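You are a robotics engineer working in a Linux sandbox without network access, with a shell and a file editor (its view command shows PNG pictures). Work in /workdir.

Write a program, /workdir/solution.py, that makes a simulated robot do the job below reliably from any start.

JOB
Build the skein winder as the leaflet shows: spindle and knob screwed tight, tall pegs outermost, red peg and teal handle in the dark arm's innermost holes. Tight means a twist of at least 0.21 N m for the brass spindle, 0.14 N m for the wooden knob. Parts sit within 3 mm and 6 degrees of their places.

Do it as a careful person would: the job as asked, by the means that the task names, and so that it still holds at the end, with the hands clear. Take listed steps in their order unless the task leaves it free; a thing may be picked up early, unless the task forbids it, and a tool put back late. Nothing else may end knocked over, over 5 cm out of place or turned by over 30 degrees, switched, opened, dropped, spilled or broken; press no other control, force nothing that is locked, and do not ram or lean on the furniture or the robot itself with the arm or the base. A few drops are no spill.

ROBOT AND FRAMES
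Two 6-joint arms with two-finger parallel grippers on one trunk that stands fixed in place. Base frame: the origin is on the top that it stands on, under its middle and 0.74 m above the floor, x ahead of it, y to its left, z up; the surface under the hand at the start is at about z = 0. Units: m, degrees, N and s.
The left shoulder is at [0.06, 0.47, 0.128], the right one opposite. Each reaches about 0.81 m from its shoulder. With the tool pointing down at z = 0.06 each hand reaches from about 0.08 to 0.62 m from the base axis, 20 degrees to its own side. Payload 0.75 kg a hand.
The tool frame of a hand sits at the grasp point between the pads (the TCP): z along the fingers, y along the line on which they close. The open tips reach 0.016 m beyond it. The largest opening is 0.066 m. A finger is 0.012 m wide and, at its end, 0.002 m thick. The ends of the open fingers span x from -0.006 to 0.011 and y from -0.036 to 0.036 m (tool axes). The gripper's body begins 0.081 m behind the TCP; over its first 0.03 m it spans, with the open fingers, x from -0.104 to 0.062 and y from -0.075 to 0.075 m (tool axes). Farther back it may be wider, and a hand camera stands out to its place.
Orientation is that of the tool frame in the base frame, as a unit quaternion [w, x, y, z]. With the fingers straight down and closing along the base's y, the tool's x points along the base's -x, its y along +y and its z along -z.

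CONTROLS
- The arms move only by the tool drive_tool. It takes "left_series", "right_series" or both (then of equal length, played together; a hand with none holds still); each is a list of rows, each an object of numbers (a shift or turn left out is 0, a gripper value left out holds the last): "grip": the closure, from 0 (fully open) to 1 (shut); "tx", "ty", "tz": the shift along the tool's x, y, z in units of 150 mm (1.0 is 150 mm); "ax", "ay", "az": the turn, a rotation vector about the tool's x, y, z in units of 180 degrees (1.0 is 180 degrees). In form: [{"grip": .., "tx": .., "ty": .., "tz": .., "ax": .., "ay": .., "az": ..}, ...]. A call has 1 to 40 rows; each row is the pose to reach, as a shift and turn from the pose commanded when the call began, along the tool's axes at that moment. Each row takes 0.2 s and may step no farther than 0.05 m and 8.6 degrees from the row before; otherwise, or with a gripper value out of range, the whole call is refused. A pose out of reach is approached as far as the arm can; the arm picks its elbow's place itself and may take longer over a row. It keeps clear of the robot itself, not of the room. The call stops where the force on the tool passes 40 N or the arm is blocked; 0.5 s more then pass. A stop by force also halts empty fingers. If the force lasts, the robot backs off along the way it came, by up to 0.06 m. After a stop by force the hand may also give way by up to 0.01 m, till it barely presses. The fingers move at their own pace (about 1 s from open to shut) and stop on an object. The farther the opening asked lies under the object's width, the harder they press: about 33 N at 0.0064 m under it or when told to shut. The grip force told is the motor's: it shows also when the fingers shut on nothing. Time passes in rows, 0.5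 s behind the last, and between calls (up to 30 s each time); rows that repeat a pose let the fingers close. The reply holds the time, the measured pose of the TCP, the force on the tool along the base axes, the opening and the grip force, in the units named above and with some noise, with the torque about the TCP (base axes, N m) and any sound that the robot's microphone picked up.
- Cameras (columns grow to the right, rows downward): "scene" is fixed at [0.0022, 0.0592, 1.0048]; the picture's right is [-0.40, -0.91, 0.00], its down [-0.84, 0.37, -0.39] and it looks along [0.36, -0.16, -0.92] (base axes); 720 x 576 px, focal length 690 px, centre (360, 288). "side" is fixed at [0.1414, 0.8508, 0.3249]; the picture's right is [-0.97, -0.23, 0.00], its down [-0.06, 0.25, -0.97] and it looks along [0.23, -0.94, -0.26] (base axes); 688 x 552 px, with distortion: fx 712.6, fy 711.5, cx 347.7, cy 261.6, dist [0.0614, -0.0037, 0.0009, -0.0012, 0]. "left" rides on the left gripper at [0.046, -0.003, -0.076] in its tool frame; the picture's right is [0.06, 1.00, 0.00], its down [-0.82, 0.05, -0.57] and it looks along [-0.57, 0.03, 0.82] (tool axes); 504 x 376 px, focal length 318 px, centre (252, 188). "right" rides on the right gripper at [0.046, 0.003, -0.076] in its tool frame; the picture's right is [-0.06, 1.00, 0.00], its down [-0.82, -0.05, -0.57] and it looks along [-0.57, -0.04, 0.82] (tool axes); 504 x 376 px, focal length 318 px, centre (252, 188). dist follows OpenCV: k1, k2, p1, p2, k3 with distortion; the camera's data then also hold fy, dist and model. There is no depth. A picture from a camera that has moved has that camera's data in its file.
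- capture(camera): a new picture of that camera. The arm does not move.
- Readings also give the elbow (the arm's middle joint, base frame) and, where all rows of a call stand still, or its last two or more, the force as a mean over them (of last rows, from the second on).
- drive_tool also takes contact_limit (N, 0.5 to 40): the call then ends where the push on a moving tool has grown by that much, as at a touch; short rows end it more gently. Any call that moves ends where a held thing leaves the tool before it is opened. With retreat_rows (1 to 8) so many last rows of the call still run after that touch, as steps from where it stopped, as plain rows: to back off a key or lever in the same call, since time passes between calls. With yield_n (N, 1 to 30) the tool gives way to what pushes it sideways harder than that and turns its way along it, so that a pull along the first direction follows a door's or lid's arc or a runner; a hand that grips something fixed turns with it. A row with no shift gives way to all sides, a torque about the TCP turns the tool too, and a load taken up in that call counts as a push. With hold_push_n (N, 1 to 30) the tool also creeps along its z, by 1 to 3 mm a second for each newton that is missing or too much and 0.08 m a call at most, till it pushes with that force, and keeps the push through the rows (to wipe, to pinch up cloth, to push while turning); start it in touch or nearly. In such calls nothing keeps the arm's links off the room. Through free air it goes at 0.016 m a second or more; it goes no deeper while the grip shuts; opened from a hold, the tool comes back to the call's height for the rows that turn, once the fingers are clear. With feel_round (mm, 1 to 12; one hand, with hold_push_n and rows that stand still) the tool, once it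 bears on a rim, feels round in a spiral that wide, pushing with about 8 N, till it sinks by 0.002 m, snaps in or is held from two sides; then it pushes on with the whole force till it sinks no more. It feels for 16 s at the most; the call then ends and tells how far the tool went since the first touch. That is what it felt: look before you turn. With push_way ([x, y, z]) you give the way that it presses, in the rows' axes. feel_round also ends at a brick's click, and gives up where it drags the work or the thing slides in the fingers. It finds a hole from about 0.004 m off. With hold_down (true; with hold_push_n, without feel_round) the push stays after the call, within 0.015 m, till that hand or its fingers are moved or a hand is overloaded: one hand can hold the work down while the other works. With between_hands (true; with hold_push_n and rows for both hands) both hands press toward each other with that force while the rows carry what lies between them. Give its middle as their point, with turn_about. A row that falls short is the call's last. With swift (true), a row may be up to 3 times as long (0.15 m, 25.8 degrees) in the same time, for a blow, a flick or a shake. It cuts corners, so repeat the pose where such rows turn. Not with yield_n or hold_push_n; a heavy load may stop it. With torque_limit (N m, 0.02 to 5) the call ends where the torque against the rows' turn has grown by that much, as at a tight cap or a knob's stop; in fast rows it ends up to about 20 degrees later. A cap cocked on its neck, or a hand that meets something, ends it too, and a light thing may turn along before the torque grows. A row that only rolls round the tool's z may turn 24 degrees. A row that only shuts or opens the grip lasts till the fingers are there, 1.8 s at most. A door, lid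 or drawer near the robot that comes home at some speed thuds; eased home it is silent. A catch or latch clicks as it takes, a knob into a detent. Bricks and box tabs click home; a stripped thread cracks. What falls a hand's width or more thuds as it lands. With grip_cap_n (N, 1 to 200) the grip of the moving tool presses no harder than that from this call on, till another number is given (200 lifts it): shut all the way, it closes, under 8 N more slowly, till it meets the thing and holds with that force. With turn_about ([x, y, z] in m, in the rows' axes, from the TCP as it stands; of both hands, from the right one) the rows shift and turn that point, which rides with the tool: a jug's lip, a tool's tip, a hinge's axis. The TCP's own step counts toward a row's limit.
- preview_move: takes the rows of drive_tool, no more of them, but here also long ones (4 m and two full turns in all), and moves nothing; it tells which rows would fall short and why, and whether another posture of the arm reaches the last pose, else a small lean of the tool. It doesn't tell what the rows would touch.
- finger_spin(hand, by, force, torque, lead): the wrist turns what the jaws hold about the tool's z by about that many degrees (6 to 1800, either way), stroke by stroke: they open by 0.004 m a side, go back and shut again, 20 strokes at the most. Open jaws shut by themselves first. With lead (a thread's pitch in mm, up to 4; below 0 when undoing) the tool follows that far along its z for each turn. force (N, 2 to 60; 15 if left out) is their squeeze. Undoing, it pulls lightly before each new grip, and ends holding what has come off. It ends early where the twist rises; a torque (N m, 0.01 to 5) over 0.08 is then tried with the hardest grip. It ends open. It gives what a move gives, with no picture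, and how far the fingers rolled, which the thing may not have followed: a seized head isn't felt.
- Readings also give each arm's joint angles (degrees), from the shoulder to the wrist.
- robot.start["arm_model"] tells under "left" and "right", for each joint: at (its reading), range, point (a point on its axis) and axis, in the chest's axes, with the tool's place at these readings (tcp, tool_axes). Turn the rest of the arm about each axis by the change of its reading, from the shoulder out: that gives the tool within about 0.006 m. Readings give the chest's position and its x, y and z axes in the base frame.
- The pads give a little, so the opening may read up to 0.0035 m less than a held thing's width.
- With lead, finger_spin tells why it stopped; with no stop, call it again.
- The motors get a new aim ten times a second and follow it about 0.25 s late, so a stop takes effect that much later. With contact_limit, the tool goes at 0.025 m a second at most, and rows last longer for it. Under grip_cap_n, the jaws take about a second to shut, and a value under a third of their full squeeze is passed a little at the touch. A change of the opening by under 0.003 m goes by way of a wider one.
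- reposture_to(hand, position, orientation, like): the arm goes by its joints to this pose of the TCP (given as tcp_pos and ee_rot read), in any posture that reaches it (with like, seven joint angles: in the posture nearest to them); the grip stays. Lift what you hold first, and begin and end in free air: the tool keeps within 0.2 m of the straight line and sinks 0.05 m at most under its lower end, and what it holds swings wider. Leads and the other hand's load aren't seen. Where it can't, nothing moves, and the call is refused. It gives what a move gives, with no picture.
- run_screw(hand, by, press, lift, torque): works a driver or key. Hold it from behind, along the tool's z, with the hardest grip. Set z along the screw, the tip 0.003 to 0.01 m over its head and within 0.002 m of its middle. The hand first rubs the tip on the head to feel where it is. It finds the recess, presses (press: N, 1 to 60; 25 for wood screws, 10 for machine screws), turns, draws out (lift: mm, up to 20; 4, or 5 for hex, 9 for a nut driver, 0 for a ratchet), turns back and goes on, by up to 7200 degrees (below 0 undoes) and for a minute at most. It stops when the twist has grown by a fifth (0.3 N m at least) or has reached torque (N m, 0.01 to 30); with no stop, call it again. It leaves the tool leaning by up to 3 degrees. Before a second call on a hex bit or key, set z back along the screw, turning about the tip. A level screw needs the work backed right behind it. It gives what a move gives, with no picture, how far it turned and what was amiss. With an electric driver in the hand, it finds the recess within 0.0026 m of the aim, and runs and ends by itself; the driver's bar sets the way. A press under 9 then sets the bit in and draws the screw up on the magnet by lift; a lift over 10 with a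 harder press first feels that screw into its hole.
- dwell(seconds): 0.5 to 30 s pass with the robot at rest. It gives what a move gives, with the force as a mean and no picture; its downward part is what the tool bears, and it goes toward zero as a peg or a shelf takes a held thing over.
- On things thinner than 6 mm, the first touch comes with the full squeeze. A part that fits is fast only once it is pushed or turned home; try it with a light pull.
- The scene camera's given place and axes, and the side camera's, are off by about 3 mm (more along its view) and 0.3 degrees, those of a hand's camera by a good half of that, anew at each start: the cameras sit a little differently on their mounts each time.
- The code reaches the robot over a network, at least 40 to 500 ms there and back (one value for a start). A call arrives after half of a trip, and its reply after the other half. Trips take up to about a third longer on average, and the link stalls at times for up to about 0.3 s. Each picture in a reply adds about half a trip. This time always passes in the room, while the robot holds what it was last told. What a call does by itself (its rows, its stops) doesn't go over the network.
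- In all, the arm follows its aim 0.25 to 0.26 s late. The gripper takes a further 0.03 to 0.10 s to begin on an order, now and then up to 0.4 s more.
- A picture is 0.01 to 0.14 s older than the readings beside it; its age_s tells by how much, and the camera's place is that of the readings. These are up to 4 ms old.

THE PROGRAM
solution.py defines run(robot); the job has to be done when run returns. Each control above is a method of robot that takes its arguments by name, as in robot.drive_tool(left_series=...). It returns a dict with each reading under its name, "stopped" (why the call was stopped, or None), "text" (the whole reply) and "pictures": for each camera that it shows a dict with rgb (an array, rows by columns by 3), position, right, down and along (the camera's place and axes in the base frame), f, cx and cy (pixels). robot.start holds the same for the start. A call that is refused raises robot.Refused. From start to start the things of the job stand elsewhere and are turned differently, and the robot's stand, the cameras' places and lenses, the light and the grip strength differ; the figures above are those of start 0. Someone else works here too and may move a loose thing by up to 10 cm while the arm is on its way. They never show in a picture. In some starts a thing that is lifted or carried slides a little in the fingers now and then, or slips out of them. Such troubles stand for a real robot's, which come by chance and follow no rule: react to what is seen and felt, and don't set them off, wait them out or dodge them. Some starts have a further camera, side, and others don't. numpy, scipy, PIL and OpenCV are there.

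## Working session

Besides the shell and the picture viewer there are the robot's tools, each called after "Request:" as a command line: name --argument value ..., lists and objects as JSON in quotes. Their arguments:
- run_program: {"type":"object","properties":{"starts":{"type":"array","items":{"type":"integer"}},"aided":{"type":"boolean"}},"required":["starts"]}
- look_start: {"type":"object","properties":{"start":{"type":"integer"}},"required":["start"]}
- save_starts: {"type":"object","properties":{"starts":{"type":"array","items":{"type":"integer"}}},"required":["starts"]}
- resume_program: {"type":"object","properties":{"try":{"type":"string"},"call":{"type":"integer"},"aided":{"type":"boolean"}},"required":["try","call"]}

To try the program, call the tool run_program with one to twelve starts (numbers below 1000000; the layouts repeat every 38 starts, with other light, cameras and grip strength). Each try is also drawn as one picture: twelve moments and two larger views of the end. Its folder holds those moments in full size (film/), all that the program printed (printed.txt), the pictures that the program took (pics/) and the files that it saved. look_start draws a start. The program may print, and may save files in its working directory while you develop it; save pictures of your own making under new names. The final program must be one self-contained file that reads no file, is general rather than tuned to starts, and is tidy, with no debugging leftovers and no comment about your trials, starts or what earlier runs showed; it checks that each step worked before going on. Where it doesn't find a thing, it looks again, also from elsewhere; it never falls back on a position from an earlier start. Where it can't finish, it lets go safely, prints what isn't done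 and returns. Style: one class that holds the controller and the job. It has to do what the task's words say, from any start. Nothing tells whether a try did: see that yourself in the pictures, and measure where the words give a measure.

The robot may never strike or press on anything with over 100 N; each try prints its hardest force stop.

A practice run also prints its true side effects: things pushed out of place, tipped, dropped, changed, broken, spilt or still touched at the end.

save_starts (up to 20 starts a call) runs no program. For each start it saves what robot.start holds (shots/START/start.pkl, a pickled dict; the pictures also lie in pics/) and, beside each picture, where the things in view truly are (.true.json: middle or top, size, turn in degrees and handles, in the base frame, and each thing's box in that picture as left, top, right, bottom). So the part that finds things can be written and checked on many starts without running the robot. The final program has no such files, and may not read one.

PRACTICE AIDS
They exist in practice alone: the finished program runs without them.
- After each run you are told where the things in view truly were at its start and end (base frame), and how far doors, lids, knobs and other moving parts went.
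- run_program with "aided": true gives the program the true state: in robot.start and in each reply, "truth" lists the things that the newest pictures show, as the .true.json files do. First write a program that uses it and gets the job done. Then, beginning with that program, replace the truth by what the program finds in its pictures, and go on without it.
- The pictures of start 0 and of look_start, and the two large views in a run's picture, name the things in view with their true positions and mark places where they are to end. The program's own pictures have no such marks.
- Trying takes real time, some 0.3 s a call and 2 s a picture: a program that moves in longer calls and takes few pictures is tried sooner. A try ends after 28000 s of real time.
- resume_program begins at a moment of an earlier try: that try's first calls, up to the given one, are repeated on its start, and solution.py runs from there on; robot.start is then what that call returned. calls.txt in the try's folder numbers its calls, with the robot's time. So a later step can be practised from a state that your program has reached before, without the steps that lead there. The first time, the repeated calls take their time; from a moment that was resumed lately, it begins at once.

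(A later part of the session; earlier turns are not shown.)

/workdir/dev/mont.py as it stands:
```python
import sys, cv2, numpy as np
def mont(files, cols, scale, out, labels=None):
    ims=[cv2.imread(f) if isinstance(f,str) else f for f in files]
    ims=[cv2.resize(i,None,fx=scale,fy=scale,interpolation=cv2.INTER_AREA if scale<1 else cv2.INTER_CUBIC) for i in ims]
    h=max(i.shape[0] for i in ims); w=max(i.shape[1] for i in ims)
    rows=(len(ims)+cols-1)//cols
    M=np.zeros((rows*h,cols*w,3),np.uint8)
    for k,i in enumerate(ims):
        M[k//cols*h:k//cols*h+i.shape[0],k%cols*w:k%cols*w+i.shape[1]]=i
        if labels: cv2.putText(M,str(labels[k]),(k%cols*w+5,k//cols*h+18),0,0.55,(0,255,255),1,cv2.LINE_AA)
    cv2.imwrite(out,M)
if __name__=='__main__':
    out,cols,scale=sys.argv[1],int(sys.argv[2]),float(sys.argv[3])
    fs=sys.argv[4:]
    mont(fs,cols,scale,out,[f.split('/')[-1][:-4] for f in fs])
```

Request:
run_program --starts '[1066,1067,1071,1073,1076,1079,1083,1084,1088,1091,1098,1101]'

```text
start 1066: the program ran to its end; ended at 2038 s after 1463 calls; force stops 0; side effects: none; picture: runs/047_start1066/film.png
truly, at the start (base frame, m): winder foot middle [0.314, 0.039, 0.01], turned -14.0 degrees; cross foot middle [0.446, 0.172, 0.01], turned -13.0 degrees; nylon washer middle [0.187, -0.212, 0.028], turned -77.0 degrees; nylon washer middle [0.203, -0.28, 0.028], turned -77.0 degrees; pale arm middle [0.38, 0.363, 0.008], turned 0.0 degrees; dark arm middle [0.346, 0.279, 0.008], turned 9.0 degrees; tall peg middle [0.391, -0.145, 0.057], turned -77.0 degrees; tall peg middle [0.403, -0.199, 0.057], turned -77.0 degrees; tall peg middle [0.415, -0.252, 0.057], turned -77.0 degrees; tall peg middle [0.344, -0.212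, 0.057], turned -77.0 degrees; red peg middle [0.472, -0.447, 0.024], turned 69.0 degrees; teal handle middle [0.33, -0.075, 0.034], turned 144.0 degrees; brass spindle middle [0.257, -0.074, 0.034], turned 50.0 degrees; wooden knob middle [0.189, -0.377, 0.01], turned 55.0 degrees; peg board middle [0.293, -0.224, 0.013], turned -77.0 degrees; skein winder leaflet middle [0.611, -0.107, 0.133], turned -89.0 degrees
truly, at the end (base frame, m): winder foot middle [0.265, 0.008, 0.01], turned -40.0 degrees; cross foot middle [0.265, 0.007, 0.01], turned -130.0 degrees; nylon washer middle [0.264, 0.008, 0.043], turned -42.0 degrees; nylon washer middle [0.265, 0.008, 0.062], turned -88.0 degrees; pale arm middle [0.265, 0.008, 0.053], turned -54.0 degrees; dark arm middle [0.265, 0.008, 0.053], turned -144.0 degrees; tall peg middle [0.373, 0.087, 0.1], turned 52.0 degrees; tall peg middle [0.155, -0.072, 0.099], turned -54.0 degrees; tall peg middle [0.344, -0.101, 0.099], turned -143.0 degrees; tall peg middle [0.185, 0.117, 0.099], turned -8.0 degrees; red peg middle [0.309, 0.04, 0.074], turned 168.0 degrees; teal handle middle [0.22, -0.025, 0.083], turned -6.0 degrees; brass spindle middle [0.265, 0.008, 0.038], turned 33.0 degrees; wooden knob middle [0.265, 0.008, 0.075], turned 141.0 degrees; roof frame middle [0.298, 0.477, 0.025], turned -90.0 degrees; yellow bird middle [0.388, 0.503, 0.04], turned -90.0 degrees
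237 s: the foot is in place
306 s: the cross foot is in place
557 s: the spindle took a twist of 0.33 N m
567 s: the spindle is in place
623 s: the first washer is in place
689 s: the pale arm is in place
745 s: the dark arm is in place
805 s: the second washer is in place
1306 s: the knob took a twist of 0.28 N m
1314 s: the knob is in place
1398 s: the tall peg 1 is in place
1512 s: the tall peg 2 is in place
1623 s: the tall peg 3 is in place
1747 s: the tall peg 4 is in place
1878 s: the red peg is in place
1998 s: the handle is in place
2034 s: the skein winder is built

start 1067: the program ran to its end; ended at 2406 s after 1593 calls; force stops 0; side effects: none; picture: runs/047_start1067/film.png
truly, at the start (base frame, m): winder foot middle [0.368, -0.023, 0.01], turned -90.0 degrees; cross foot middle [0.466, 0.08, 0.01], turned 106.0 degrees; nylon washer middle [0.28, -0.223, 0.028], turned -90.0 degrees; nylon washer middle [0.28, -0.293, 0.028], turned -90.0 degrees; pale arm middle [0.216, 0.075, 0.008], turned -96.0 degrees; dark arm middle [0.279, 0.329, 0.008], turned -14.0 degrees; tall peg middle [0.493, -0.203, 0.057], turned -90.0 degrees; tall peg middle [0.493, -0.258, 0.057], turned -90.0 degrees; tall peg middle [0.493, -0.313, 0.057], turned -90.0 degrees; tall peg middle [0.433, -0.258, 0.057], turned -90.0 degrees; red peg middle [0.091, -0.211, 0.024], turned 106.0 degrees; teal handle middle [0.289, -0.021, 0.011], turned -4.0 degrees; brass spindle middle [0.537, -0.375, 0.034], turned 143.0 degrees; wooden knob middle [0.26, -0.122, 0.01], turned 154.0 degrees; peg board middle [0.381, -0.258, 0.013], turned -90.0 degrees; skein winder leaflet middle [0.644, -0.074, 0.133], turned -92.0 degrees
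truly, at the end (base frame, m): winder foot middle [0.346, -0.021, 0.01], turned -52.0 degrees; cross foot middle [0.346, -0.021, 0.01], turned 38.0 degrees; nylon washer middle [0.346, -0.021, 0.043], turned -75.0 degrees; nylon washer middle [0.346, -0.021, 0.062], turned -71.0 degrees; pale arm middle [0.346, -0.021, 0.053], turned -59.0 degrees; dark arm middle [0.346, -0.021, 0.053], turned 31.0 degrees; tall peg middle [0.461, 0.049, 0.099], turned 2.0 degrees; tall peg middle [0.231, -0.091, 0.099], turned 107.0 degrees; tall peg middle [0.416, -0.136, 0.1], turned -149.0 degrees; tall peg middle [0.276, 0.094, 0.099], turned -9.0 degrees; red peg middle [0.393, 0.008, 0.074], turned 169.0 degrees; teal handle middle [0.299, -0.05, 0.083], turned 106.0 degrees; brass spindle middle [0.346, -0.021, 0.038], turned -159.0 degrees; wooden knob middle [0.346, -0.021, 0.075], turned 165.0 degrees; roof frame middle [0.298, 0.477, 0.025], turned -90.0 degrees; yellow bird middle [0.388, 0.503, 0.04], turned -90.0 degrees
294 s: the foot is in place
371 s: the cross foot is in place
638 s: the spindle took a twist of 0.36 N m
649 s: the spindle is in place
719 s: the first washer is in place
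814 s: the pale arm is in place
898 s: the dark arm is in place
1020 s: the second washer is in place
1370 s: the knob took a twist of 0.29 N m
1380 s: the knob is in place
1496 s: the tall peg 1 is in place
1690 s: the tall peg 2 is in place
1898 s: the tall peg 3 is in place
2029 s: the tall peg 4 is in place
2191 s: the red peg is in place
2351 s: the handle is in place
2404 s: the skein winder is built

start 1071: the program ran to its end; ended at 1947 s after 1430 calls; force stops 0; side effects: none; picture: runs/047_start1071/film.png
truly, at the start (base frame, m): winder foot middle [0.316, -0.033, 0.01], turned -82.0 degrees; cross foot middle [0.198, 0.062, 0.01], turned -108.0 degrees; nylon washer middle [0.234, -0.245, 0.028], turned -90.0 degrees; nylon washer middle [0.233, -0.315, 0.028], turned -90.0 degrees; pale arm middle [0.222, 0.221, 0.008], turned 4.0 degrees; dark arm middle [0.358, 0.356, 0.008], turned 1.0 degrees; tall peg middle [0.447, -0.225, 0.057], turned -90.0 degrees; tall peg middle [0.446, -0.28, 0.057], turned -90.0 degrees; tall peg middle [0.446, -0.335, 0.057], turned -90.0 degrees; tall peg middle [0.386, -0.28, 0.057], turned -90.0 degrees; red peg middle [0.398, -0.095, 0.024], turned 159.0 degrees; teal handle middle [0.131, -0.305, 0.034], turned -110.0 degrees; brass spindle middle [0.298, -0.421, 0.014], turned 179.0 degrees; wooden knob middle [0.136, -0.217, 0.01], turned 17.0 degrees; slotted arch middle [0.393, 0.477, 0.035], turned -90.0 degrees; yellow bird middle [0.338, 0.503, 0.04], turned -90.0 degrees
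truly, at the end (base frame, m): winder foot middle [0.253, -0.047, 0.01], turned -136.0 degrees; cross foot middle [0.253, -0.047, 0.01], turned 135.0 degrees; nylon washer middle [0.253, -0.047, 0.043], turned -42.0 degrees; nylon washer middle [0.253, -0.047, 0.062], turned -41.0 degrees; pale arm middle [0.253, -0.047, 0.053], turned -56.0 degrees; dark arm middle [0.253, -0.047, 0.053], turned 34.0 degrees; tall peg middle [0.365, 0.028, 0.1], turned 47.0 degrees; tall peg middle [0.141, -0.122, 0.099], turned -56.0 degrees; tall peg middle [0.328, -0.159, 0.099], turned -146.0 degrees; tall peg middle [0.178, 0.065, 0.099], turned -43.0 degrees; red peg middle [0.299, -0.017, 0.074], turned 156.0 degrees; teal handle middle [0.207, -0.078, 0.083], turned 135.0 degrees; brass spindle middle [0.253, -0.047, 0.038], turned 171.0 degrees; wooden knob middle [0.253, -0.047, 0.075], turned -13.0 degrees; yellow bird middle [0.338, 0.503, 0.04], turned -90.0 degrees; roof frame middle [0.248, 0.477, 0.025], turned -90.0 degrees
208 s: the foot is in place
268 s: the cross foot is in place
604 s: the spindle took a twist of 0.42 N m
614 s: the spindle is in place
670 s: the first washer is in place
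762 s: the pale arm is in place
834 s: the dark arm is in place
895 s: the second washer is in place
1165 s: the knob took a twist of 0.29 N m
1172 s: the knob is in place
1269 s: the tall peg 1 is in place
1397 s: the tall peg 2 is in place
1529 s: the tall peg 3 is in place
1654 s: the tall peg 4 is in place
1776 s: the red peg is in place
1912 s: the handle is in place
1942 s: the skein winder is built

start 1073: the program ran to its end; ended at 2219 s after 1483 calls; force stops 0; side effects: none; picture: runs/047_start1073/film.png
truly, at the start (base frame, m): winder foot middle [0.284, 0.004, 0.01], turned -142.0 degrees; cross foot middle [0.221, 0.163, 0.01], turned 7.0 degrees; nylon washer middle [0.195, -0.181, 0.028], turned -89.0 degrees; nylon washer middle [0.196, -0.251, 0.028], turned -89.0 degrees; pale arm middle [0.325, 0.345, 0.008], turned -1.0 degrees; dark arm middle [0.319, 0.233, 0.008], turned 179.0 degrees; tall peg middle [0.408, -0.159, 0.057], turned -89.0 degrees; tall peg middle [0.408, -0.214, 0.057], turned -89.0 degrees; tall peg middle [0.409, -0.269, 0.057], turned -89.0 degrees; tall peg middle [0.348, -0.214, 0.057], turned -89.0 degrees; red peg middle [0.52, -0.262, 0.024], turned 151.0 degrees; teal handle middle [0.413, -0.018, 0.034], turned -20.0 degrees; brass spindle middle [0.287, -0.079, 0.014], turned 170.0 degrees; wooden knob middle [0.137, -0.203, 0.01], turned -65.0 degrees; slotted arch middle [0.393, 0.477, 0.035], turned -90.0 degrees; yellow bird middle [0.338, 0.503, 0.04], turned -90.0 degrees
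truly, at the end (base frame, m): winder foot middle [0.247, 0.02, 0.01], turned -34.0 degrees; cross foot middle [0.246, 0.02, 0.01], turned 56.0 degrees; nylon washer middle [0.247, 0.02, 0.043], turned -60.0 degrees; nylon washer middle [0.247, 0.02, 0.062], turned -61.0 degrees; pale arm middle [0.247, 0.02, 0.053], turned -78.0 degrees; dark arm middle [0.247, 0.02, 0.053], turned 12.0 degrees; tall peg middle [0.115, -0.009, 0.1], turned -18.0 degrees; tall peg middle [0.378, 0.049, 0.099], turned 28.0 degrees; tall peg middle [0.276, -0.112, 0.099], turned 12.0 degrees; tall peg middle [0.218, 0.152, 0.099], turned -18.0 degrees; red peg middle [0.193, 0.008, 0.074], turned -106.0 degrees; teal handle middle [0.3, 0.032, 0.083], turned 27.0 degrees; brass spindle middle [0.247, 0.02, 0.038], turned 169.0 degrees; wooden knob middle [0.247, 0.02, 0.075], turned -9.0 degrees; yellow bird middle [0.338, 0.503, 0.04], turned -90.0 degrees; roof frame middle [0.248, 0.477, 0.025], turned -90.0 degrees
237 s: the foot is in place
322 s: the cross foot is in place
628 s: the spindle took a twist of 0.50 N m
639 s: the spindle is in place
723 s: the first washer is in place
803 s: the pale arm is in place
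862 s: the dark arm is in place
966 s: the second washer is in place
1290 s: the knob took a twist of 0.39 N m
1300 s: the knob is in place
1454 s: the tall peg 1 is in place
1603 s: the tall peg 2 is in place
1758 s: the tall peg 3 is in place
1905 s: the tall peg 4 is in place
2030 s: the red peg is in place
2183 s: the handle is in place
2213 s: the skein winder is built

start 1076: the program ran to its end; ended at 2086 s after 1525 calls; force stops 0; side effects: none; picture: runs/047_start1076/film.png
truly, at the start (base frame, m): winder foot middle [0.218, 0.033, 0.01], turned 72.0 degrees; cross foot middle [0.406, 0.046, 0.01], turned 67.0 degrees; nylon washer middle [0.27, -0.257, 0.028], turned -83.0 degrees; nylon washer middle [0.279, -0.326, 0.028], turned -83.0 degrees; pale arm middle [0.356, 0.209, 0.008], turned -1.0 degrees; dark arm middle [0.365, 0.315, 0.008], turned -10.0 degrees; tall peg middle [0.479, -0.21, 0.057], turned -83.0 degrees; tall peg middle [0.486, -0.265, 0.057], turned -83.0 degrees; tall peg middle [0.493, -0.319, 0.057], turned -83.0 degrees; tall peg middle [0.427, -0.272, 0.057], turned -83.0 degrees; red peg middle [0.493, -0.012, 0.024], turned 76.0 degrees; teal handle middle [0.402, -0.364, 0.034], turned -154.0 degrees; brass spindle middle [0.475, -0.116, 0.034], turned 145.0 degrees; wooden knob middle [0.343, -0.245, 0.028], turned 84.0 degrees; peg board middle [0.375, -0.279, 0.013], turned -83.0 degrees; skein winder leaflet middle [0.636, -0.046, 0.133], turned -91.0 degrees
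truly, at the end (base frame, m): winder foot middle [0.246, -0.04, 0.01], turned 49.0 degrees; cross foot middle [0.246, -0.041, 0.01], turned 139.0 degrees; nylon washer middle [0.245, -0.041, 0.043], turned -46.0 degrees; nylon washer middle [0.245, -0.04, 0.062], turned -46.0 degrees; pale arm middle [0.245, -0.04, 0.053], turned -57.0 degrees; dark arm middle [0.245, -0.04, 0.053], turned 32.0 degrees; tall peg middle [0.359, 0.031, 0.1], turned 91.0 degrees; tall peg middle [0.131, -0.112, 0.099], turned -59.0 degrees; tall peg middle [0.318, -0.154, 0.099], turned -146.0 degrees; tall peg middle [0.173, 0.074, 0.099], turned -12.0 degrees; red peg middle [0.292, -0.011, 0.074], turned 108.0 degrees; teal handle middle [0.199, -0.07, 0.083], turned 45.0 degrees; brass spindle middle [0.246, -0.04, 0.038], turned 105.0 degrees; wooden knob middle [0.246, -0.04, 0.075], turned 111.0 degrees; yellow finial middle [0.388, 0.435, 0.028], turned 90.0 degrees; parts board middle [0.38, 0.477, 0.011], turned -90.0 degrees
160 s: the foot is in place
232 s: the cross foot is in place
475 s: the spindle took a twist of 0.33 N m
486 s: the spindle is in place
540 s: the first washer is in place
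642 s: the pale arm is in place
819 s: the dark arm is in place
951 s: the second washer is in place
1221 s: the knob took a twist of 0.29 N m
1231 s: the knob is in place
1342 s: the tall peg 1 is in place
1470 s: the tall peg 2 is in place
1621 s: the tall peg 3 is in place
1745 s: the tall peg 4 is in place
1896 s: the red peg is in place
2043 s: the handle is in place
2082 s: the skein winder is built

start 1079: the program ran to its end; ended at 2470 s after 1765 calls; force stops 0; side effects: none; picture: runs/047_start1079/film.png
truly, at the start (base frame, m): winder foot middle [0.307, -0.058, 0.01], turned -161.0 degrees; cross foot middle [0.313, 0.048, 0.01], turned -5.0 degrees; nylon washer middle [0.261, -0.268, 0.028], turned -91.0 degrees; nylon washer middle [0.26, -0.338, 0.028], turned -91.0 degrees; pale arm middle [0.301, 0.152, 0.008], turned 12.0 degrees; dark arm middle [0.315, 0.269, 0.008], turned -172.0 degrees; tall peg middle [0.474, -0.251, 0.057], turned -91.0 degrees; tall peg middle [0.473, -0.306, 0.057], turned -91.0 degrees; tall peg middle [0.473, -0.361, 0.057], turned -91.0 degrees; tall peg middle [0.413, -0.305, 0.057], turned -91.0 degrees; red peg middle [0.347, -0.472, 0.024], turned 75.0 degrees; teal handle middle [0.416, -0.437, 0.034], turned -91.0 degrees; brass spindle middle [0.288, -0.182, 0.034], turned 80.0 degrees; wooden knob middle [0.559, -0.368, 0.01], turned -28.0 degrees; peg board middle [0.361, -0.305, 0.013], turned -91.0 degrees; skein winder leaflet middle [0.614, -0.095, 0.133], turned -89.0 degrees
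truly, at the end (base frame, m): winder foot middle [0.258, -0.054, 0.01], turned -29.0 degrees; cross foot middle [0.258, -0.054, 0.01], turned 61.0 degrees; nylon washer middle [0.258, -0.054, 0.043], turned -42.0 degrees; nylon washer middle [0.258, -0.054, 0.062], turned -23.0 degrees; pale arm middle [0.258, -0.054, 0.053], turned -51.0 degrees; dark arm middle [0.258, -0.054, 0.053], turned -141.0 degrees; tall peg middle [0.362, 0.031, 0.1], turned -34.0 degrees; tall peg middle [0.153, -0.139, 0.099], turned 106.0 degrees; tall peg middle [0.343, -0.158, 0.099], turned -157.0 degrees; tall peg middle [0.172, 0.051, 0.099], turned 38.0 degrees; red peg middle [0.363, -0.018, 0.008], turned 124.0 degrees; teal handle middle [0.215, -0.089, 0.083], turned 129.0 degrees; brass spindle middle [0.258, -0.054, 0.038], turned 50.0 degrees; wooden knob middle [0.258, -0.054, 0.075], turned 63.0 degrees; roof frame middle [0.298, 0.427, 0.025], turned -90.0 degrees; yellow bird middle [0.388, 0.453, 0.04], turned -90.0 degrees
149 s: the foot is in place
213 s: the cross foot is in place
421 s: the spindle took a twist of 0.41 N m
430 s: the spindle is in place
492 s: the first washer is in place
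506 s: setback, as the pale arm is not where it was
583 s: the pale arm is in place
648 s: the dark arm is in place
729 s: the second washer is in place
1068 s: the knob took a twist of 0.29 N m
1074 s: the knob is in place
1163 s: the tall peg 1 is in place
1309 s: the tall peg 2 is in place
1424 s: the tall peg 3 is in place
1559 s: the tall peg 4 is in place
1674 s: the red peg is in place
1734 s: setback, as the winder was rocking
1765 s: the tall peg 1 has come out
2014 s: the tall peg 1 is in place
2125 s: the handle is in place
2178 s: the red peg has come out
2193 s: setback, as the red peg cannot be picked up
2227 s: setback, as the red peg cannot be picked up
2262 s: setback, as the red peg cannot be picked up
2297 s: setback, as the red peg cannot be picked up
2331 s: setback, as the red peg cannot be picked up
2364 s: setback, as the red peg cannot be picked up
2399 s: setback, as the red peg cannot be picked up
2455 s: setback, as the red peg cannot be picked up
2455 s: gave up, as the red peg cannot be picked up; not in place: red peg

start 1083: the program ran to its end; ended at 2531 s after 1665 calls; force stops 0; side effects: none; picture: runs/047_start1083/film.png
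truly, at the start (base frame, m): winder foot middle [0.424, 0.021, 0.01], turned -129.0 degrees; cross foot middle [0.288, 0.155, 0.01], turned 0.0 degrees; nylon washer middle [0.205, -0.285, 0.028], turned -73.0 degrees; nylon washer middle [0.225, -0.352, 0.028], turned -73.0 degrees; pale arm middle [0.397, 0.215, 0.008], turned -4.0 degrees; dark arm middle [0.437, 0.328, 0.008], turned -15.0 degrees; tall peg middle [0.404, -0.205, 0.057], turned -73.0 degrees; tall peg middle [0.42, -0.257, 0.057], turned -73.0 degrees; tall peg middle [0.435, -0.31, 0.057], turned -73.0 degrees; tall peg middle [0.362, -0.275, 0.057], turned -73.0 degrees; red peg middle [0.257, -0.415, 0.007], turned 34.0 degrees; teal handle middle [0.262, -0.053, 0.034], turned 149.0 degrees; brass spindle middle [0.605, -0.344, 0.034], turned -36.0 degrees; wooden knob middle [0.202, -0.124, 0.01], turned -160.0 degrees; yellow bird middle [0.388, 0.503, 0.04], turned -90.0 degrees; slotted arch middle [0.443, 0.477, 0.035], turned -90.0 degrees
truly, at the end (base frame, m): winder foot middle [0.26, -0.045, 0.01], turned -5.0 degrees; cross foot middle [0.26, -0.045, 0.01], turned 85.0 degrees; nylon washer middle [0.259, -0.045, 0.043], turned -51.0 degrees; nylon washer middle [0.26, -0.045, 0.062], turned -65.0 degrees; pale arm middle [0.26, -0.045, 0.053], turned -59.0 degrees; dark arm middle [0.26, -0.045, 0.053], turned 30.0 degrees; tall peg middle [0.376, 0.024, 0.1], turned -13.0 degrees; tall peg middle [0.143, -0.113, 0.099], turned -80.0 degrees; tall peg middle [0.328, -0.161, 0.099], turned -30.0 degrees; tall peg middle [0.19, 0.071, 0.099], turned 155.0 degrees; red peg middle [0.307, -0.017, 0.074], turned -90.0 degrees; teal handle middle [0.212, -0.073, 0.083],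 turned 69.0 degrees; brass spindle middle [0.26, -0.045, 0.038], turned 91.0 degrees; wooden knob middle [0.26, -0.045, 0.075], turned -149.0 degrees; roof frame middle [0.298, 0.477, 0.025], turned -90.0 degrees; yellow bird middle [0.388, 0.503, 0.04], turned -90.0 degrees
286 s: the foot is in place
360 s: the cross foot is in place
644 s: the spindle took a twist of 0.37 N m
654 s: the spindle is in place
710 s: the first washer is in place
798 s: the pale arm is in place
879 s: the dark arm is in place
957 s: the second washer is in place
1230 s: the knob took a twist of 0.28 N m
1240 s: the knob is in place
1337 s: the tall peg 1 is in place
1460 s: the tall peg 2 is in place
1589 s: the tall peg 3 is in place
1725 s: the tall peg 4 is in place
1989 s: the red peg is in place
2114 s: the handle is in place
2178 s: setback, as the winder was rocking
2211 s: the tall peg 1 has come out
2236 s: the tall peg 4 has come out
2418 s: the tall peg 1 is in place
2492 s: the tall peg 4 is in place
2529 s: the skein winder is built

start 1084: the program ran to its end; ended at 1986 s after 1380 calls; force stops 0; side effects: none; picture: runs/047_start1084/film.png
truly, at the start (base frame, m): winder foot middle [0.244, 0.078, 0.01], turned -132.0 degrees; cross foot middle [0.407, -0.003, 0.01], turned 76.0 degrees; nylon washer middle [0.225, -0.204, 0.028], turned -91.0 degrees; nylon washer middle [0.224, -0.274, 0.028], turned -91.0 degrees; pale arm middle [0.391, 0.23, 0.008], turned 3.0 degrees; dark arm middle [0.307, 0.33, 0.008], turned -16.0 degrees; tall peg middle [0.438, -0.186, 0.057], turned -91.0 degrees; tall peg middle [0.438, -0.241, 0.057], turned -91.0 degrees; tall peg middle [0.437, -0.296, 0.057], turned -91.0 degrees; tall peg middle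 [0.378, -0.24, 0.057], turned -91.0 degrees; red peg middle [0.247, -0.123, 0.024], turned 67.0 degrees; teal handle middle [0.125, -0.325, 0.034], turned 179.0 degrees; brass spindle middle [0.501, -0.316, 0.034], turned 7.0 degrees; wooden knob middle [0.149, -0.26, 0.01], turned 103.0 degrees; slotted arch middle [0.393, 0.477, 0.035], turned -90.0 degrees; yellow bird middle [0.338, 0.503, 0.04], turned -90.0 degrees
truly, at the end (base frame, m): winder foot middle [0.254, -0.033, 0.01], turned -144.0 degrees; cross foot middle [0.254, -0.033, 0.01], turned -54.0 degrees; nylon washer middle [0.254, -0.034, 0.043], turned -41.0 degrees; nylon washer middle [0.254, -0.033, 0.062], turned -39.0 degrees; pale arm middle [0.254, -0.033, 0.053], turned -56.0 degrees; dark arm middle [0.254, -0.034, 0.053], turned 34.0 degrees; tall peg middle [0.365, 0.042, 0.1], turned 63.0 degrees; tall peg middle [0.143, -0.11, 0.099], turned -55.0 degrees; tall peg middle [0.33, -0.145, 0.1], turned -144.0 degrees; tall peg middle [0.178, 0.078, 0.099], turned -42.0 degrees; red peg middle [0.299, -0.003, 0.074], turned 98.0 degrees; teal handle middle [0.209, -0.065, 0.083], turned -56.0 degrees; brass spindle middle [0.254, -0.033, 0.038], turned 60.0 degrees; wooden knob middle [0.254, -0.033, 0.075], turned 141.0 degrees; yellow bird middle [0.338, 0.503, 0.04], turned -90.0 degrees; roof frame middle [0.248, 0.477, 0.025], turned -90.0 degrees
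217 s: the foot is in place
299 s: the cross foot is in place
550 s: the spindle took a twist of 0.38 N m
559 s: the spindle is in place
637 s: the first washer is in place
733 s: the pale arm is in place
792 s: the dark arm is in place
849 s: the second washer is in place
1129 s: the knob took a twist of 0.28 N m
1138 s: the knob is in place
1246 s: the tall peg 1 is in place
1374 s: the tall peg 2 is in place
1498 s: the tall peg 3 is in place
1631 s: the tall peg 4 is in place
1772 s: the red peg is in place
1918 s: the handle is in place
1984 s: the skein winder is built

start 1088: the program ran to its end; ended at 1810 s after 1211 calls; force stops 0; side effects: winder peg is still touched; picture: runs/047_start1088/film.png
truly, at the start (base frame, m): winder foot middle [0.203, -0.093, 0.01], turned -10.0 degrees; cross foot middle [0.42, 0.066, 0.01], turned -53.0 degrees; nylon washer middle [0.262, -0.22, 0.028], turned -88.0 degrees; nylon washer middle [0.265, -0.29, 0.028], turned -88.0 degrees; pale arm middle [0.357, 0.226, 0.008], turned -4.0 degrees; dark arm middle [0.333, 0.316, 0.008], turned 3.0 degrees; tall peg middle [0.474, -0.191, 0.057], turned -88.0 degrees; tall peg middle [0.476, -0.246, 0.057], turned -88.0 degrees; tall peg middle [0.479, -0.301, 0.057], turned -88.0 degrees; tall peg middle [0.416, -0.249, 0.057], turned -88.0 degrees; red peg middle [0.229, 0.018, 0.024], turned -50.0 degrees; teal handle middle [0.172, -0.174, 0.034], turned 36.0 degrees; brass spindle middle [0.438, -0.362, 0.034], turned 138.0 degrees; wooden knob middle [0.587, -0.326, 0.01], turned -72.0 degrees; peg board middle [0.364, -0.251, 0.013], turned -88.0 degrees; skein winder leaflet middle [0.635, -0.046, 0.133], turned -89.0 degrees
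truly, at the end (base frame, m): winder foot middle [0.283, -0.034, 0.01], turned -2.0 degrees; cross foot middle [0.283, -0.034, 0.01], turned -92.0 degrees; nylon washer middle [0.283, -0.035, 0.044], turned -61.0 degrees; nylon washer middle [0.283, -0.033, 0.063], turned -66.0 degrees; pale arm middle [0.283, -0.034, 0.053], turned -75.0 degrees; dark arm middle [0.283, -0.034, 0.053], turned 15.0 degrees; tall peg middle [0.413, 0.005, 0.099], turned 31.0 degrees; tall peg middle [0.153, -0.066, 0.1], turned 105.0 degrees; tall peg middle [0.477, -0.302, 0.057], turned -87.0 degrees; tall peg middle [0.246, 0.102, 0.092], turned -23.0 degrees; red peg middle [0.46, 0.136, 0.024], turned -50.0 degrees; teal handle middle [0.172, -0.174, 0.034], turned 36.0 degrees; brass spindle middle [0.283, -0.034, 0.038], turned 160.0 degrees; wooden knob middle [0.283, -0.034, 0.075], turned -127.0 degrees; peg board middle [0.363, -0.252, 0.013], turned -88.0 degrees; yellow finial middle [0.388, 0.435, 0.028], turned 90.0 degrees
247 s: the foot is in place
319 s: the cross foot is in place
581 s: the spindle took a twist of 0.39 N m
593 s: the spindle is in place
655 s: the first washer is in place
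740 s: the pale arm is in place
872 s: the dark arm is in place
970 s: the second washer is in place
1272 s: the knob took a twist of 0.26 N m
1281 s: the knob is in place
1406 s: the tall peg 1 is in place
1569 s: the tall peg 2 is in place
1750 s: the tall peg 3 is in place
1755 s: setback, as the right arm was stopped on its way: it is out of reach
1760 s: setback, as the right arm was stopped on its way: it is out of reach
1765 s: setback, as the right arm was stopped on its way: it is out of reach
1770 s: setback, as the right arm was stopped on its way: it is out of reach
1775 s: setback, as the right arm was stopped on its way: it is out of reach
1780 s: setback, as the right arm was stopped on its way: it is out of reach
1785 s: setback, as the right arm was stopped on its way: it is out of reach
1790 s: setback, as the right arm was stopped on its way: it is out of reach
1790 s: gave up, as the right arm was stopped on its way: it is out of reach; not in place: tall peg 4, red peg, handle

start 1091: the program ran to its end; ended at 2122 s after 1503 calls; force stops 0; side effects: none; picture: runs/047_start1091/film.png
truly, at the start (base frame, m): winder foot middle [0.335, 0.048, 0.01], turned -6.0 degrees; cross foot middle [0.388, 0.117, 0.01], turned -1.0 degrees; nylon washer middle [0.29, -0.177, 0.028], turned -92.0 degrees; nylon washer middle [0.288, -0.247, 0.028], turned -92.0 degrees; pale arm middle [0.373, 0.172, 0.008], turned -2.0 degrees; dark arm middle [0.3, 0.265, 0.008], turned 170.0 degrees; tall peg middle [0.504, -0.164, 0.057], turned -92.0 degrees; tall peg middle [0.502, -0.219, 0.057], turned -92.0 degrees; tall peg middle [0.5, -0.274, 0.057], turned -92.0 degrees; tall peg middle [0.442, -0.217, 0.057], turned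 -92.0 degrees; red peg middle [0.305, -0.061, 0.024], turned -59.0 degrees; teal handle middle [0.627, -0.332, 0.034], turned -1.0 degrees; brass spindle middle [0.414, -0.019, 0.034], turned 12.0 degrees; wooden knob middle [0.21, -0.265, 0.01], turned -11.0 degrees; peg board middle [0.39, -0.215, 0.013], turned -92.0 degrees; skein winder leaflet middle [0.644, -0.042, 0.133], turned -90.0 degrees
truly, at the end (base frame, m): winder foot middle [0.25, -0.023, 0.01], turned -122.0 degrees; cross foot middle [0.25, -0.023, 0.01], turned 148.0 degrees; nylon washer middle [0.25, -0.024, 0.043], turned -34.0 degrees; nylon washer middle [0.25, -0.023, 0.062], turned -35.0 degrees; pale arm middle [0.25, -0.023, 0.053], turned -53.0 degrees; dark arm middle [0.25, -0.023, 0.053], turned 37.0 degrees; tall peg middle [0.358, 0.058, 0.1], turned 34.0 degrees; tall peg middle [0.142, -0.104, 0.099], turned -53.0 degrees; tall peg middle [0.331, -0.131, 0.099], turned -143.0 degrees; tall peg middle [0.169, 0.085, 0.099], turned -6.0 degrees; red peg middle [0.294, 0.01, 0.074], turned -24.0 degrees; teal handle middle [0.206, -0.056, 0.083], turned 67.0 degrees; brass spindle middle [0.25, -0.023, 0.038], turned -1.0 degrees; wooden knob middle [0.25, -0.023, 0.075], turned 69.0 degrees; roof frame middle [0.298, 0.477, 0.025], turned -90.0 degrees; yellow bird middle [0.388, 0.503, 0.04], turned -90.0 degrees
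187 s: setback, as the foot is not where it was
248 s: the foot is in place
311 s: the cross foot is in place
563 s: the spindle took a twist of 0.35 N m
573 s: the spindle is in place
641 s: the first washer is in place
732 s: the pale arm is in place
811 s: the dark arm is in place
865 s: the second washer is in place
1147 s: the knob took a twist of 0.26 N m
1155 s: the knob is in place
1258 s: the tall peg 1 is in place
1397 s: the tall peg 2 is in place
1581 s: the tall peg 3 is in place
1729 s: the tall peg 4 is in place
1858 s: the red peg is in place
2083 s: the handle is in place
2117 s: the skein winder is built

start 1098: the program ran to its end; ended at 2073 s after 1328 calls; force stops 3, the hardest at 43 N; side effects: winder peg on the floor; birdcage leaflet was pushed out of place; picture: runs/047_start1098/film.png
truly, at the start (base frame, m): winder foot middle [0.339, -0.02, 0.01], turned 102.0 degrees; cross foot middle [0.325, 0.154, 0.01], turned 178.0 degrees; nylon washer middle [0.242, -0.223, 0.028], turned -89.0 degrees; nylon washer middle [0.243, -0.293, 0.028], turned -89.0 degrees; pale arm middle [0.338, 0.217, 0.008], turned 0.0 degrees; dark arm middle [0.278, 0.319, 0.008], turned 23.0 degrees; tall peg middle [0.455, -0.201, 0.057], turned -89.0 degrees; tall peg middle [0.455, -0.256, 0.057], turned -89.0 degrees; tall peg middle [0.456, -0.311, 0.057], turned -89.0 degrees; tall peg middle [0.395, -0.256, 0.057], turned -89.0 degrees; red peg middle [0.394, -0.384, 0.024], turned -153.0 degrees; teal handle middle [0.453, -0.062, 0.034], turned 10.0 degrees; brass spindle middle [0.26, -0.404, 0.014], turned 169.0 degrees; wooden knob middle [0.143, -0.31, 0.01], turned -79.0 degrees; slotted arch middle [0.393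, 0.477, 0.035], turned -90.0 degrees; yellow bird middle [0.338, 0.503, 0.04], turned -90.0 degrees
truly, at the end (base frame, m): winder foot middle [0.258, 0.012, 0.01], turned 18.0 degrees; cross foot middle [0.258, 0.012, 0.01], turned -72.0 degrees; nylon washer middle [0.258, 0.011, 0.043], turned -46.0 degrees; nylon washer middle [0.258, 0.011, 0.062], turned -44.0 degrees; pale arm middle [0.258, 0.011, 0.053], turned -70.0 degrees; dark arm middle [0.258, 0.011, 0.053], turned -159.0 degrees; tall peg middle [0.454, -0.201, 0.057], turned -89.0 degrees; tall peg middle [0.455, -0.256, 0.057], turned -89.0 degrees; tall peg middle [0.456, -0.311, 0.057], turned -89.0 degrees; tall peg middle [-0.19, -0.281, -0.732], turned 124.0 degrees; red peg middle [0.394, -0.384, 0.024], turned -153.0 degrees; teal handle middle [0.453, -0.062, 0.034], turned 10.0 degrees; brass spindle middle [0.258, 0.012, 0.038], turned 167.0 degrees; wooden knob middle [0.258, 0.012, 0.075], turned -87.0 degrees; yellow bird middle [0.338, 0.503, 0.04], turned -90.0 degrees; roof frame middle [0.248, 0.477, 0.025], turned -90.0 degrees
157 s: the foot is in place
168 s: setback, as the cross foot is not where it was
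240 s: the cross foot is in place
567 s: the spindle took a twist of 0.39 N m
576 s: the spindle is in place
640 s: the first washer is in place
713 s: the pale arm is in place
806 s: the dark arm is in place
858 s: the second washer is in place
1178 s: the knob took a twist of 0.26 N m
1187 s: the knob is in place
1497 s: setback, as the tall peg 1 does not go in
1549 s: setback, as the tall peg 1 is not in the hand
1710 s: setback, as the tall peg 1 is nowhere to be seen
1776 s: setback, as the tall peg 1 is not where it was
1855 s: setback, as the tall peg 1 is not where it was
1938 s: setback, as the tall peg 1 is not where it was
1989 s: setback, as the tall peg 1 cannot be picked up
2062 s: setback, as the tall peg 1 cannot be picked up
2062 s: gave up, as the tall peg 1 cannot be picked up; not in place: tall peg 1, tall peg 2, tall peg 3, tall peg 4, red peg, handle

start 1101: the program ran to its end; ended at 2199 s after 1458 calls; force stops 0; side effects: none; picture: runs/047_start1101/film.png
truly, at the start (base frame, m): winder foot middle [0.407, -0.072, 0.01], turned 138.0 degrees; cross foot middle [0.377, 0.104, 0.01], turned -158.0 degrees; nylon washer middle [0.28, -0.263, 0.028], turned -88.0 degrees; nylon washer middle [0.283, -0.332, 0.028], turned -88.0 degrees; pale arm middle [0.418, 0.224, 0.008], turned 0.0 degrees; dark arm middle [0.425, 0.301, 0.008], turned 0.0 degrees; tall peg middle [0.492, -0.233, 0.057], turned -88.0 degrees; tall peg middle [0.495, -0.288, 0.057], turned -88.0 degrees; tall peg middle [0.497, -0.343, 0.057], turned -88.0 degrees; tall peg middle [0.435, -0.291, 0.057], turned -88.0 degrees; red peg middle [0.18, -0.048, 0.024], turned -134.0 degrees; teal handle middle [0.269, -0.088, 0.034], turned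 -20.0 degrees; brass spindle middle [0.192, -0.259, 0.034], turned -3.0 degrees; wooden knob middle [0.287, -0.418, 0.01], turned -129.0 degrees; peg board middle [0.382, -0.293, 0.013], turned -88.0 degrees; skein winder leaflet middle [0.647, -0.023, 0.133], turned -90.0 degrees
truly, at the end (base frame, m): winder foot middle [0.252, -0.036, 0.01], turned 0.0 degrees; cross foot middle [0.252, -0.036, 0.01], turned -90.0 degrees; nylon washer middle [0.253, -0.036, 0.043], turned -58.0 degrees; nylon washer middle [0.252, -0.036, 0.062], turned -56.0 degrees; pale arm middle [0.253, -0.036, 0.053], turned -68.0 degrees; dark arm middle [0.253, -0.036, 0.053], turned 22.0 degrees; tall peg middle [0.127, -0.085, 0.1], turned -70.0 degrees; tall peg middle [0.378, 0.014, 0.099], turned 83.0 degrees; tall peg middle [0.302, -0.161, 0.099], turned -52.0 degrees; tall peg middle [0.203, 0.089, 0.099], turned -10.0 degrees; red peg middle [0.202, -0.056, 0.074], turned 127.0 degrees; teal handle middle [0.304, -0.015, 0.083], turned 77.0 degrees; brass spindle middle [0.252, -0.036, 0.038], turned -4.0 degrees; wooden knob middle [0.252, -0.036, 0.075], turned 95.0 degrees; roof frame middle [0.298, 0.477, 0.025], turned -90.0 degrees; yellow finial middle [0.388, 0.435, 0.028], turned 90.0 degrees
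268 s: setback, as the foot is not where it was
325 s: the foot is in place
390 s: the cross foot is in place
624 s: the spindle took a twist of 0.37 N m
633 s: the spindle is in place
691 s: the first washer is in place
768 s: the pale arm is in place
841 s: the dark arm is in place
910 s: the second washer is in place
1372 s: the knob took a twist of 0.27 N m
1380 s: the knob is in place
1484 s: the tall peg 1 is in place
1650 s: the tall peg 2 is in place
1774 s: the tall peg 3 is in place
1908 s: the tall peg 4 is in place
2017 s: the red peg is in place
2160 s: the handle is in place
2194 s: the skein winder is built
```

```bash
cd /workdir/runs; for s in 1079 1088 1098 1083; do ls 047_start$s; wc -l 047_start$s/calls.txt; ls 047_start$s/pics | wc -l; done; cat ../dev/pm.py; tail -60 047_start1088/calls.txt | cut -c1-260
```

```text
calls.txt
film
film.png
pics
printed.txt
solution.py
1765 047_start1079/calls.txt
614
calls.txt
film
film.png
pics
printed.txt
solution.py
1211 047_start1088/calls.txt
304
calls.txt
film
film.png
pics
printed.txt
solution.py
1328 047_start1098/calls.txt
454
calls.txt
film
film.png
pics
printed.txt
solution.py
1665 047_start1083/calls.txt
552
import sys,glob,re,os
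from mont import mont
run,t0,t1=sys.argv[1],float(sys.argv[2]),float(sys.argv[3])
cols=int(sys.argv[4]) if len(sys.argv)>4 else 6; sc=float(sys.argv[5]) if len(sys.argv)>5 else 0.55
d='/workdir/runs/'+run
ts=[float(l.split()[1]) for l in open(d+'/calls.txt') if 'capture' in l]
fs=sorted([f for f in glob.glob(d+'/pics/*.png') if not os.path.basename(f).startswith('000_')],key=lambda f:int(os.path.basename(f).split('_')[0]))
print(len(ts),len(fs))
import cv2
sel=[(t,f) for t,f in zip(ts,fs) if t0<=t<=t1]
ims=[cv2.resize(cv2.imread(f),(504,376),interpolation=cv2.INTER_AREA) for t,f in sel]
print(len(sel))
mont(ims,cols,sc,'/workdir/dev/v.png',['%.0f %s'%(t,os.path.basename(f)[:-4]) for t,f in sel])
1152 1723.8 s drive_tool
1153 1724.8 s drive_tool
1154 1725.8 s drive_tool
1155 1726.8 s drive_tool
1156 1727.8 s drive_tool
1157 1728.8 s drive_tool
1158 1729.8 s drive_tool
1159 1730.8 s drive_tool
1160 1731.8 s drive_tool
1161 1732.8 s drive_tool
1162 1733.8 s drive_tool
1163 1734.8 s drive_tool
1164 1735.7 s drive_tool
1165 1736.7 s drive_tool
1166 1737.8 s drive_tool
1167 1738.8 s drive_tool
1168 1739.7 s drive_tool
1169 1740.7 s drive_tool
1170 1741.8 s drive_tool
1171 1742.8 s drive_tool
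1172 1743.0 s capture
1173 1745.5 s drive_tool
1174 1749.5 s drive_tool
1175 1749.8 s capture
1176 1752.0 s drive_tool
1177 1753.7 s drive_tool
1178 1755.3 s drive_tool
1179 1756.9 s drive_tool
1180 1758.5 s drive_tool
1181 1760.1 s drive_tool
1182 1761.8 s drive_tool
1183 1763.4 s drive_tool
1184 1765.0 s drive_tool
1185 1766.6 s drive_tool
1186 1768.3 s drive_tool
1187 1770.0 s drive_tool
1188 1771.7 s drive_tool
1189 1773.4 s drive_tool
1190 1775.2 s drive_tool
1191 1776.9 s drive_tool
1192 1778.5 s drive_tool
1193 1780.1 s drive_tool
1194 1781.8 s drive_tool
1195 1783.4 s drive_tool
1196 1785.1 s drive_tool
1197 1786.8 s drive_tool
1198 1788.5 s drive_tool
1199 1790.3 s drive_tool
1200 1792.0 s drive_tool
1201 1793.6 s drive_tool
1202 1795.3 s drive_tool
1203 1797.1 s drive_tool
1204 1798.7 s drive_tool
1205 1800.4 s drive_tool
1206 1801.9 s drive_tool
1207 1803.3 s drive_tool
1208 1804.8 s drive_tool
1209 1806.4 s drive_tool
1210 1808.2 s drive_tool
1211 1809.9 s drive_tool
```

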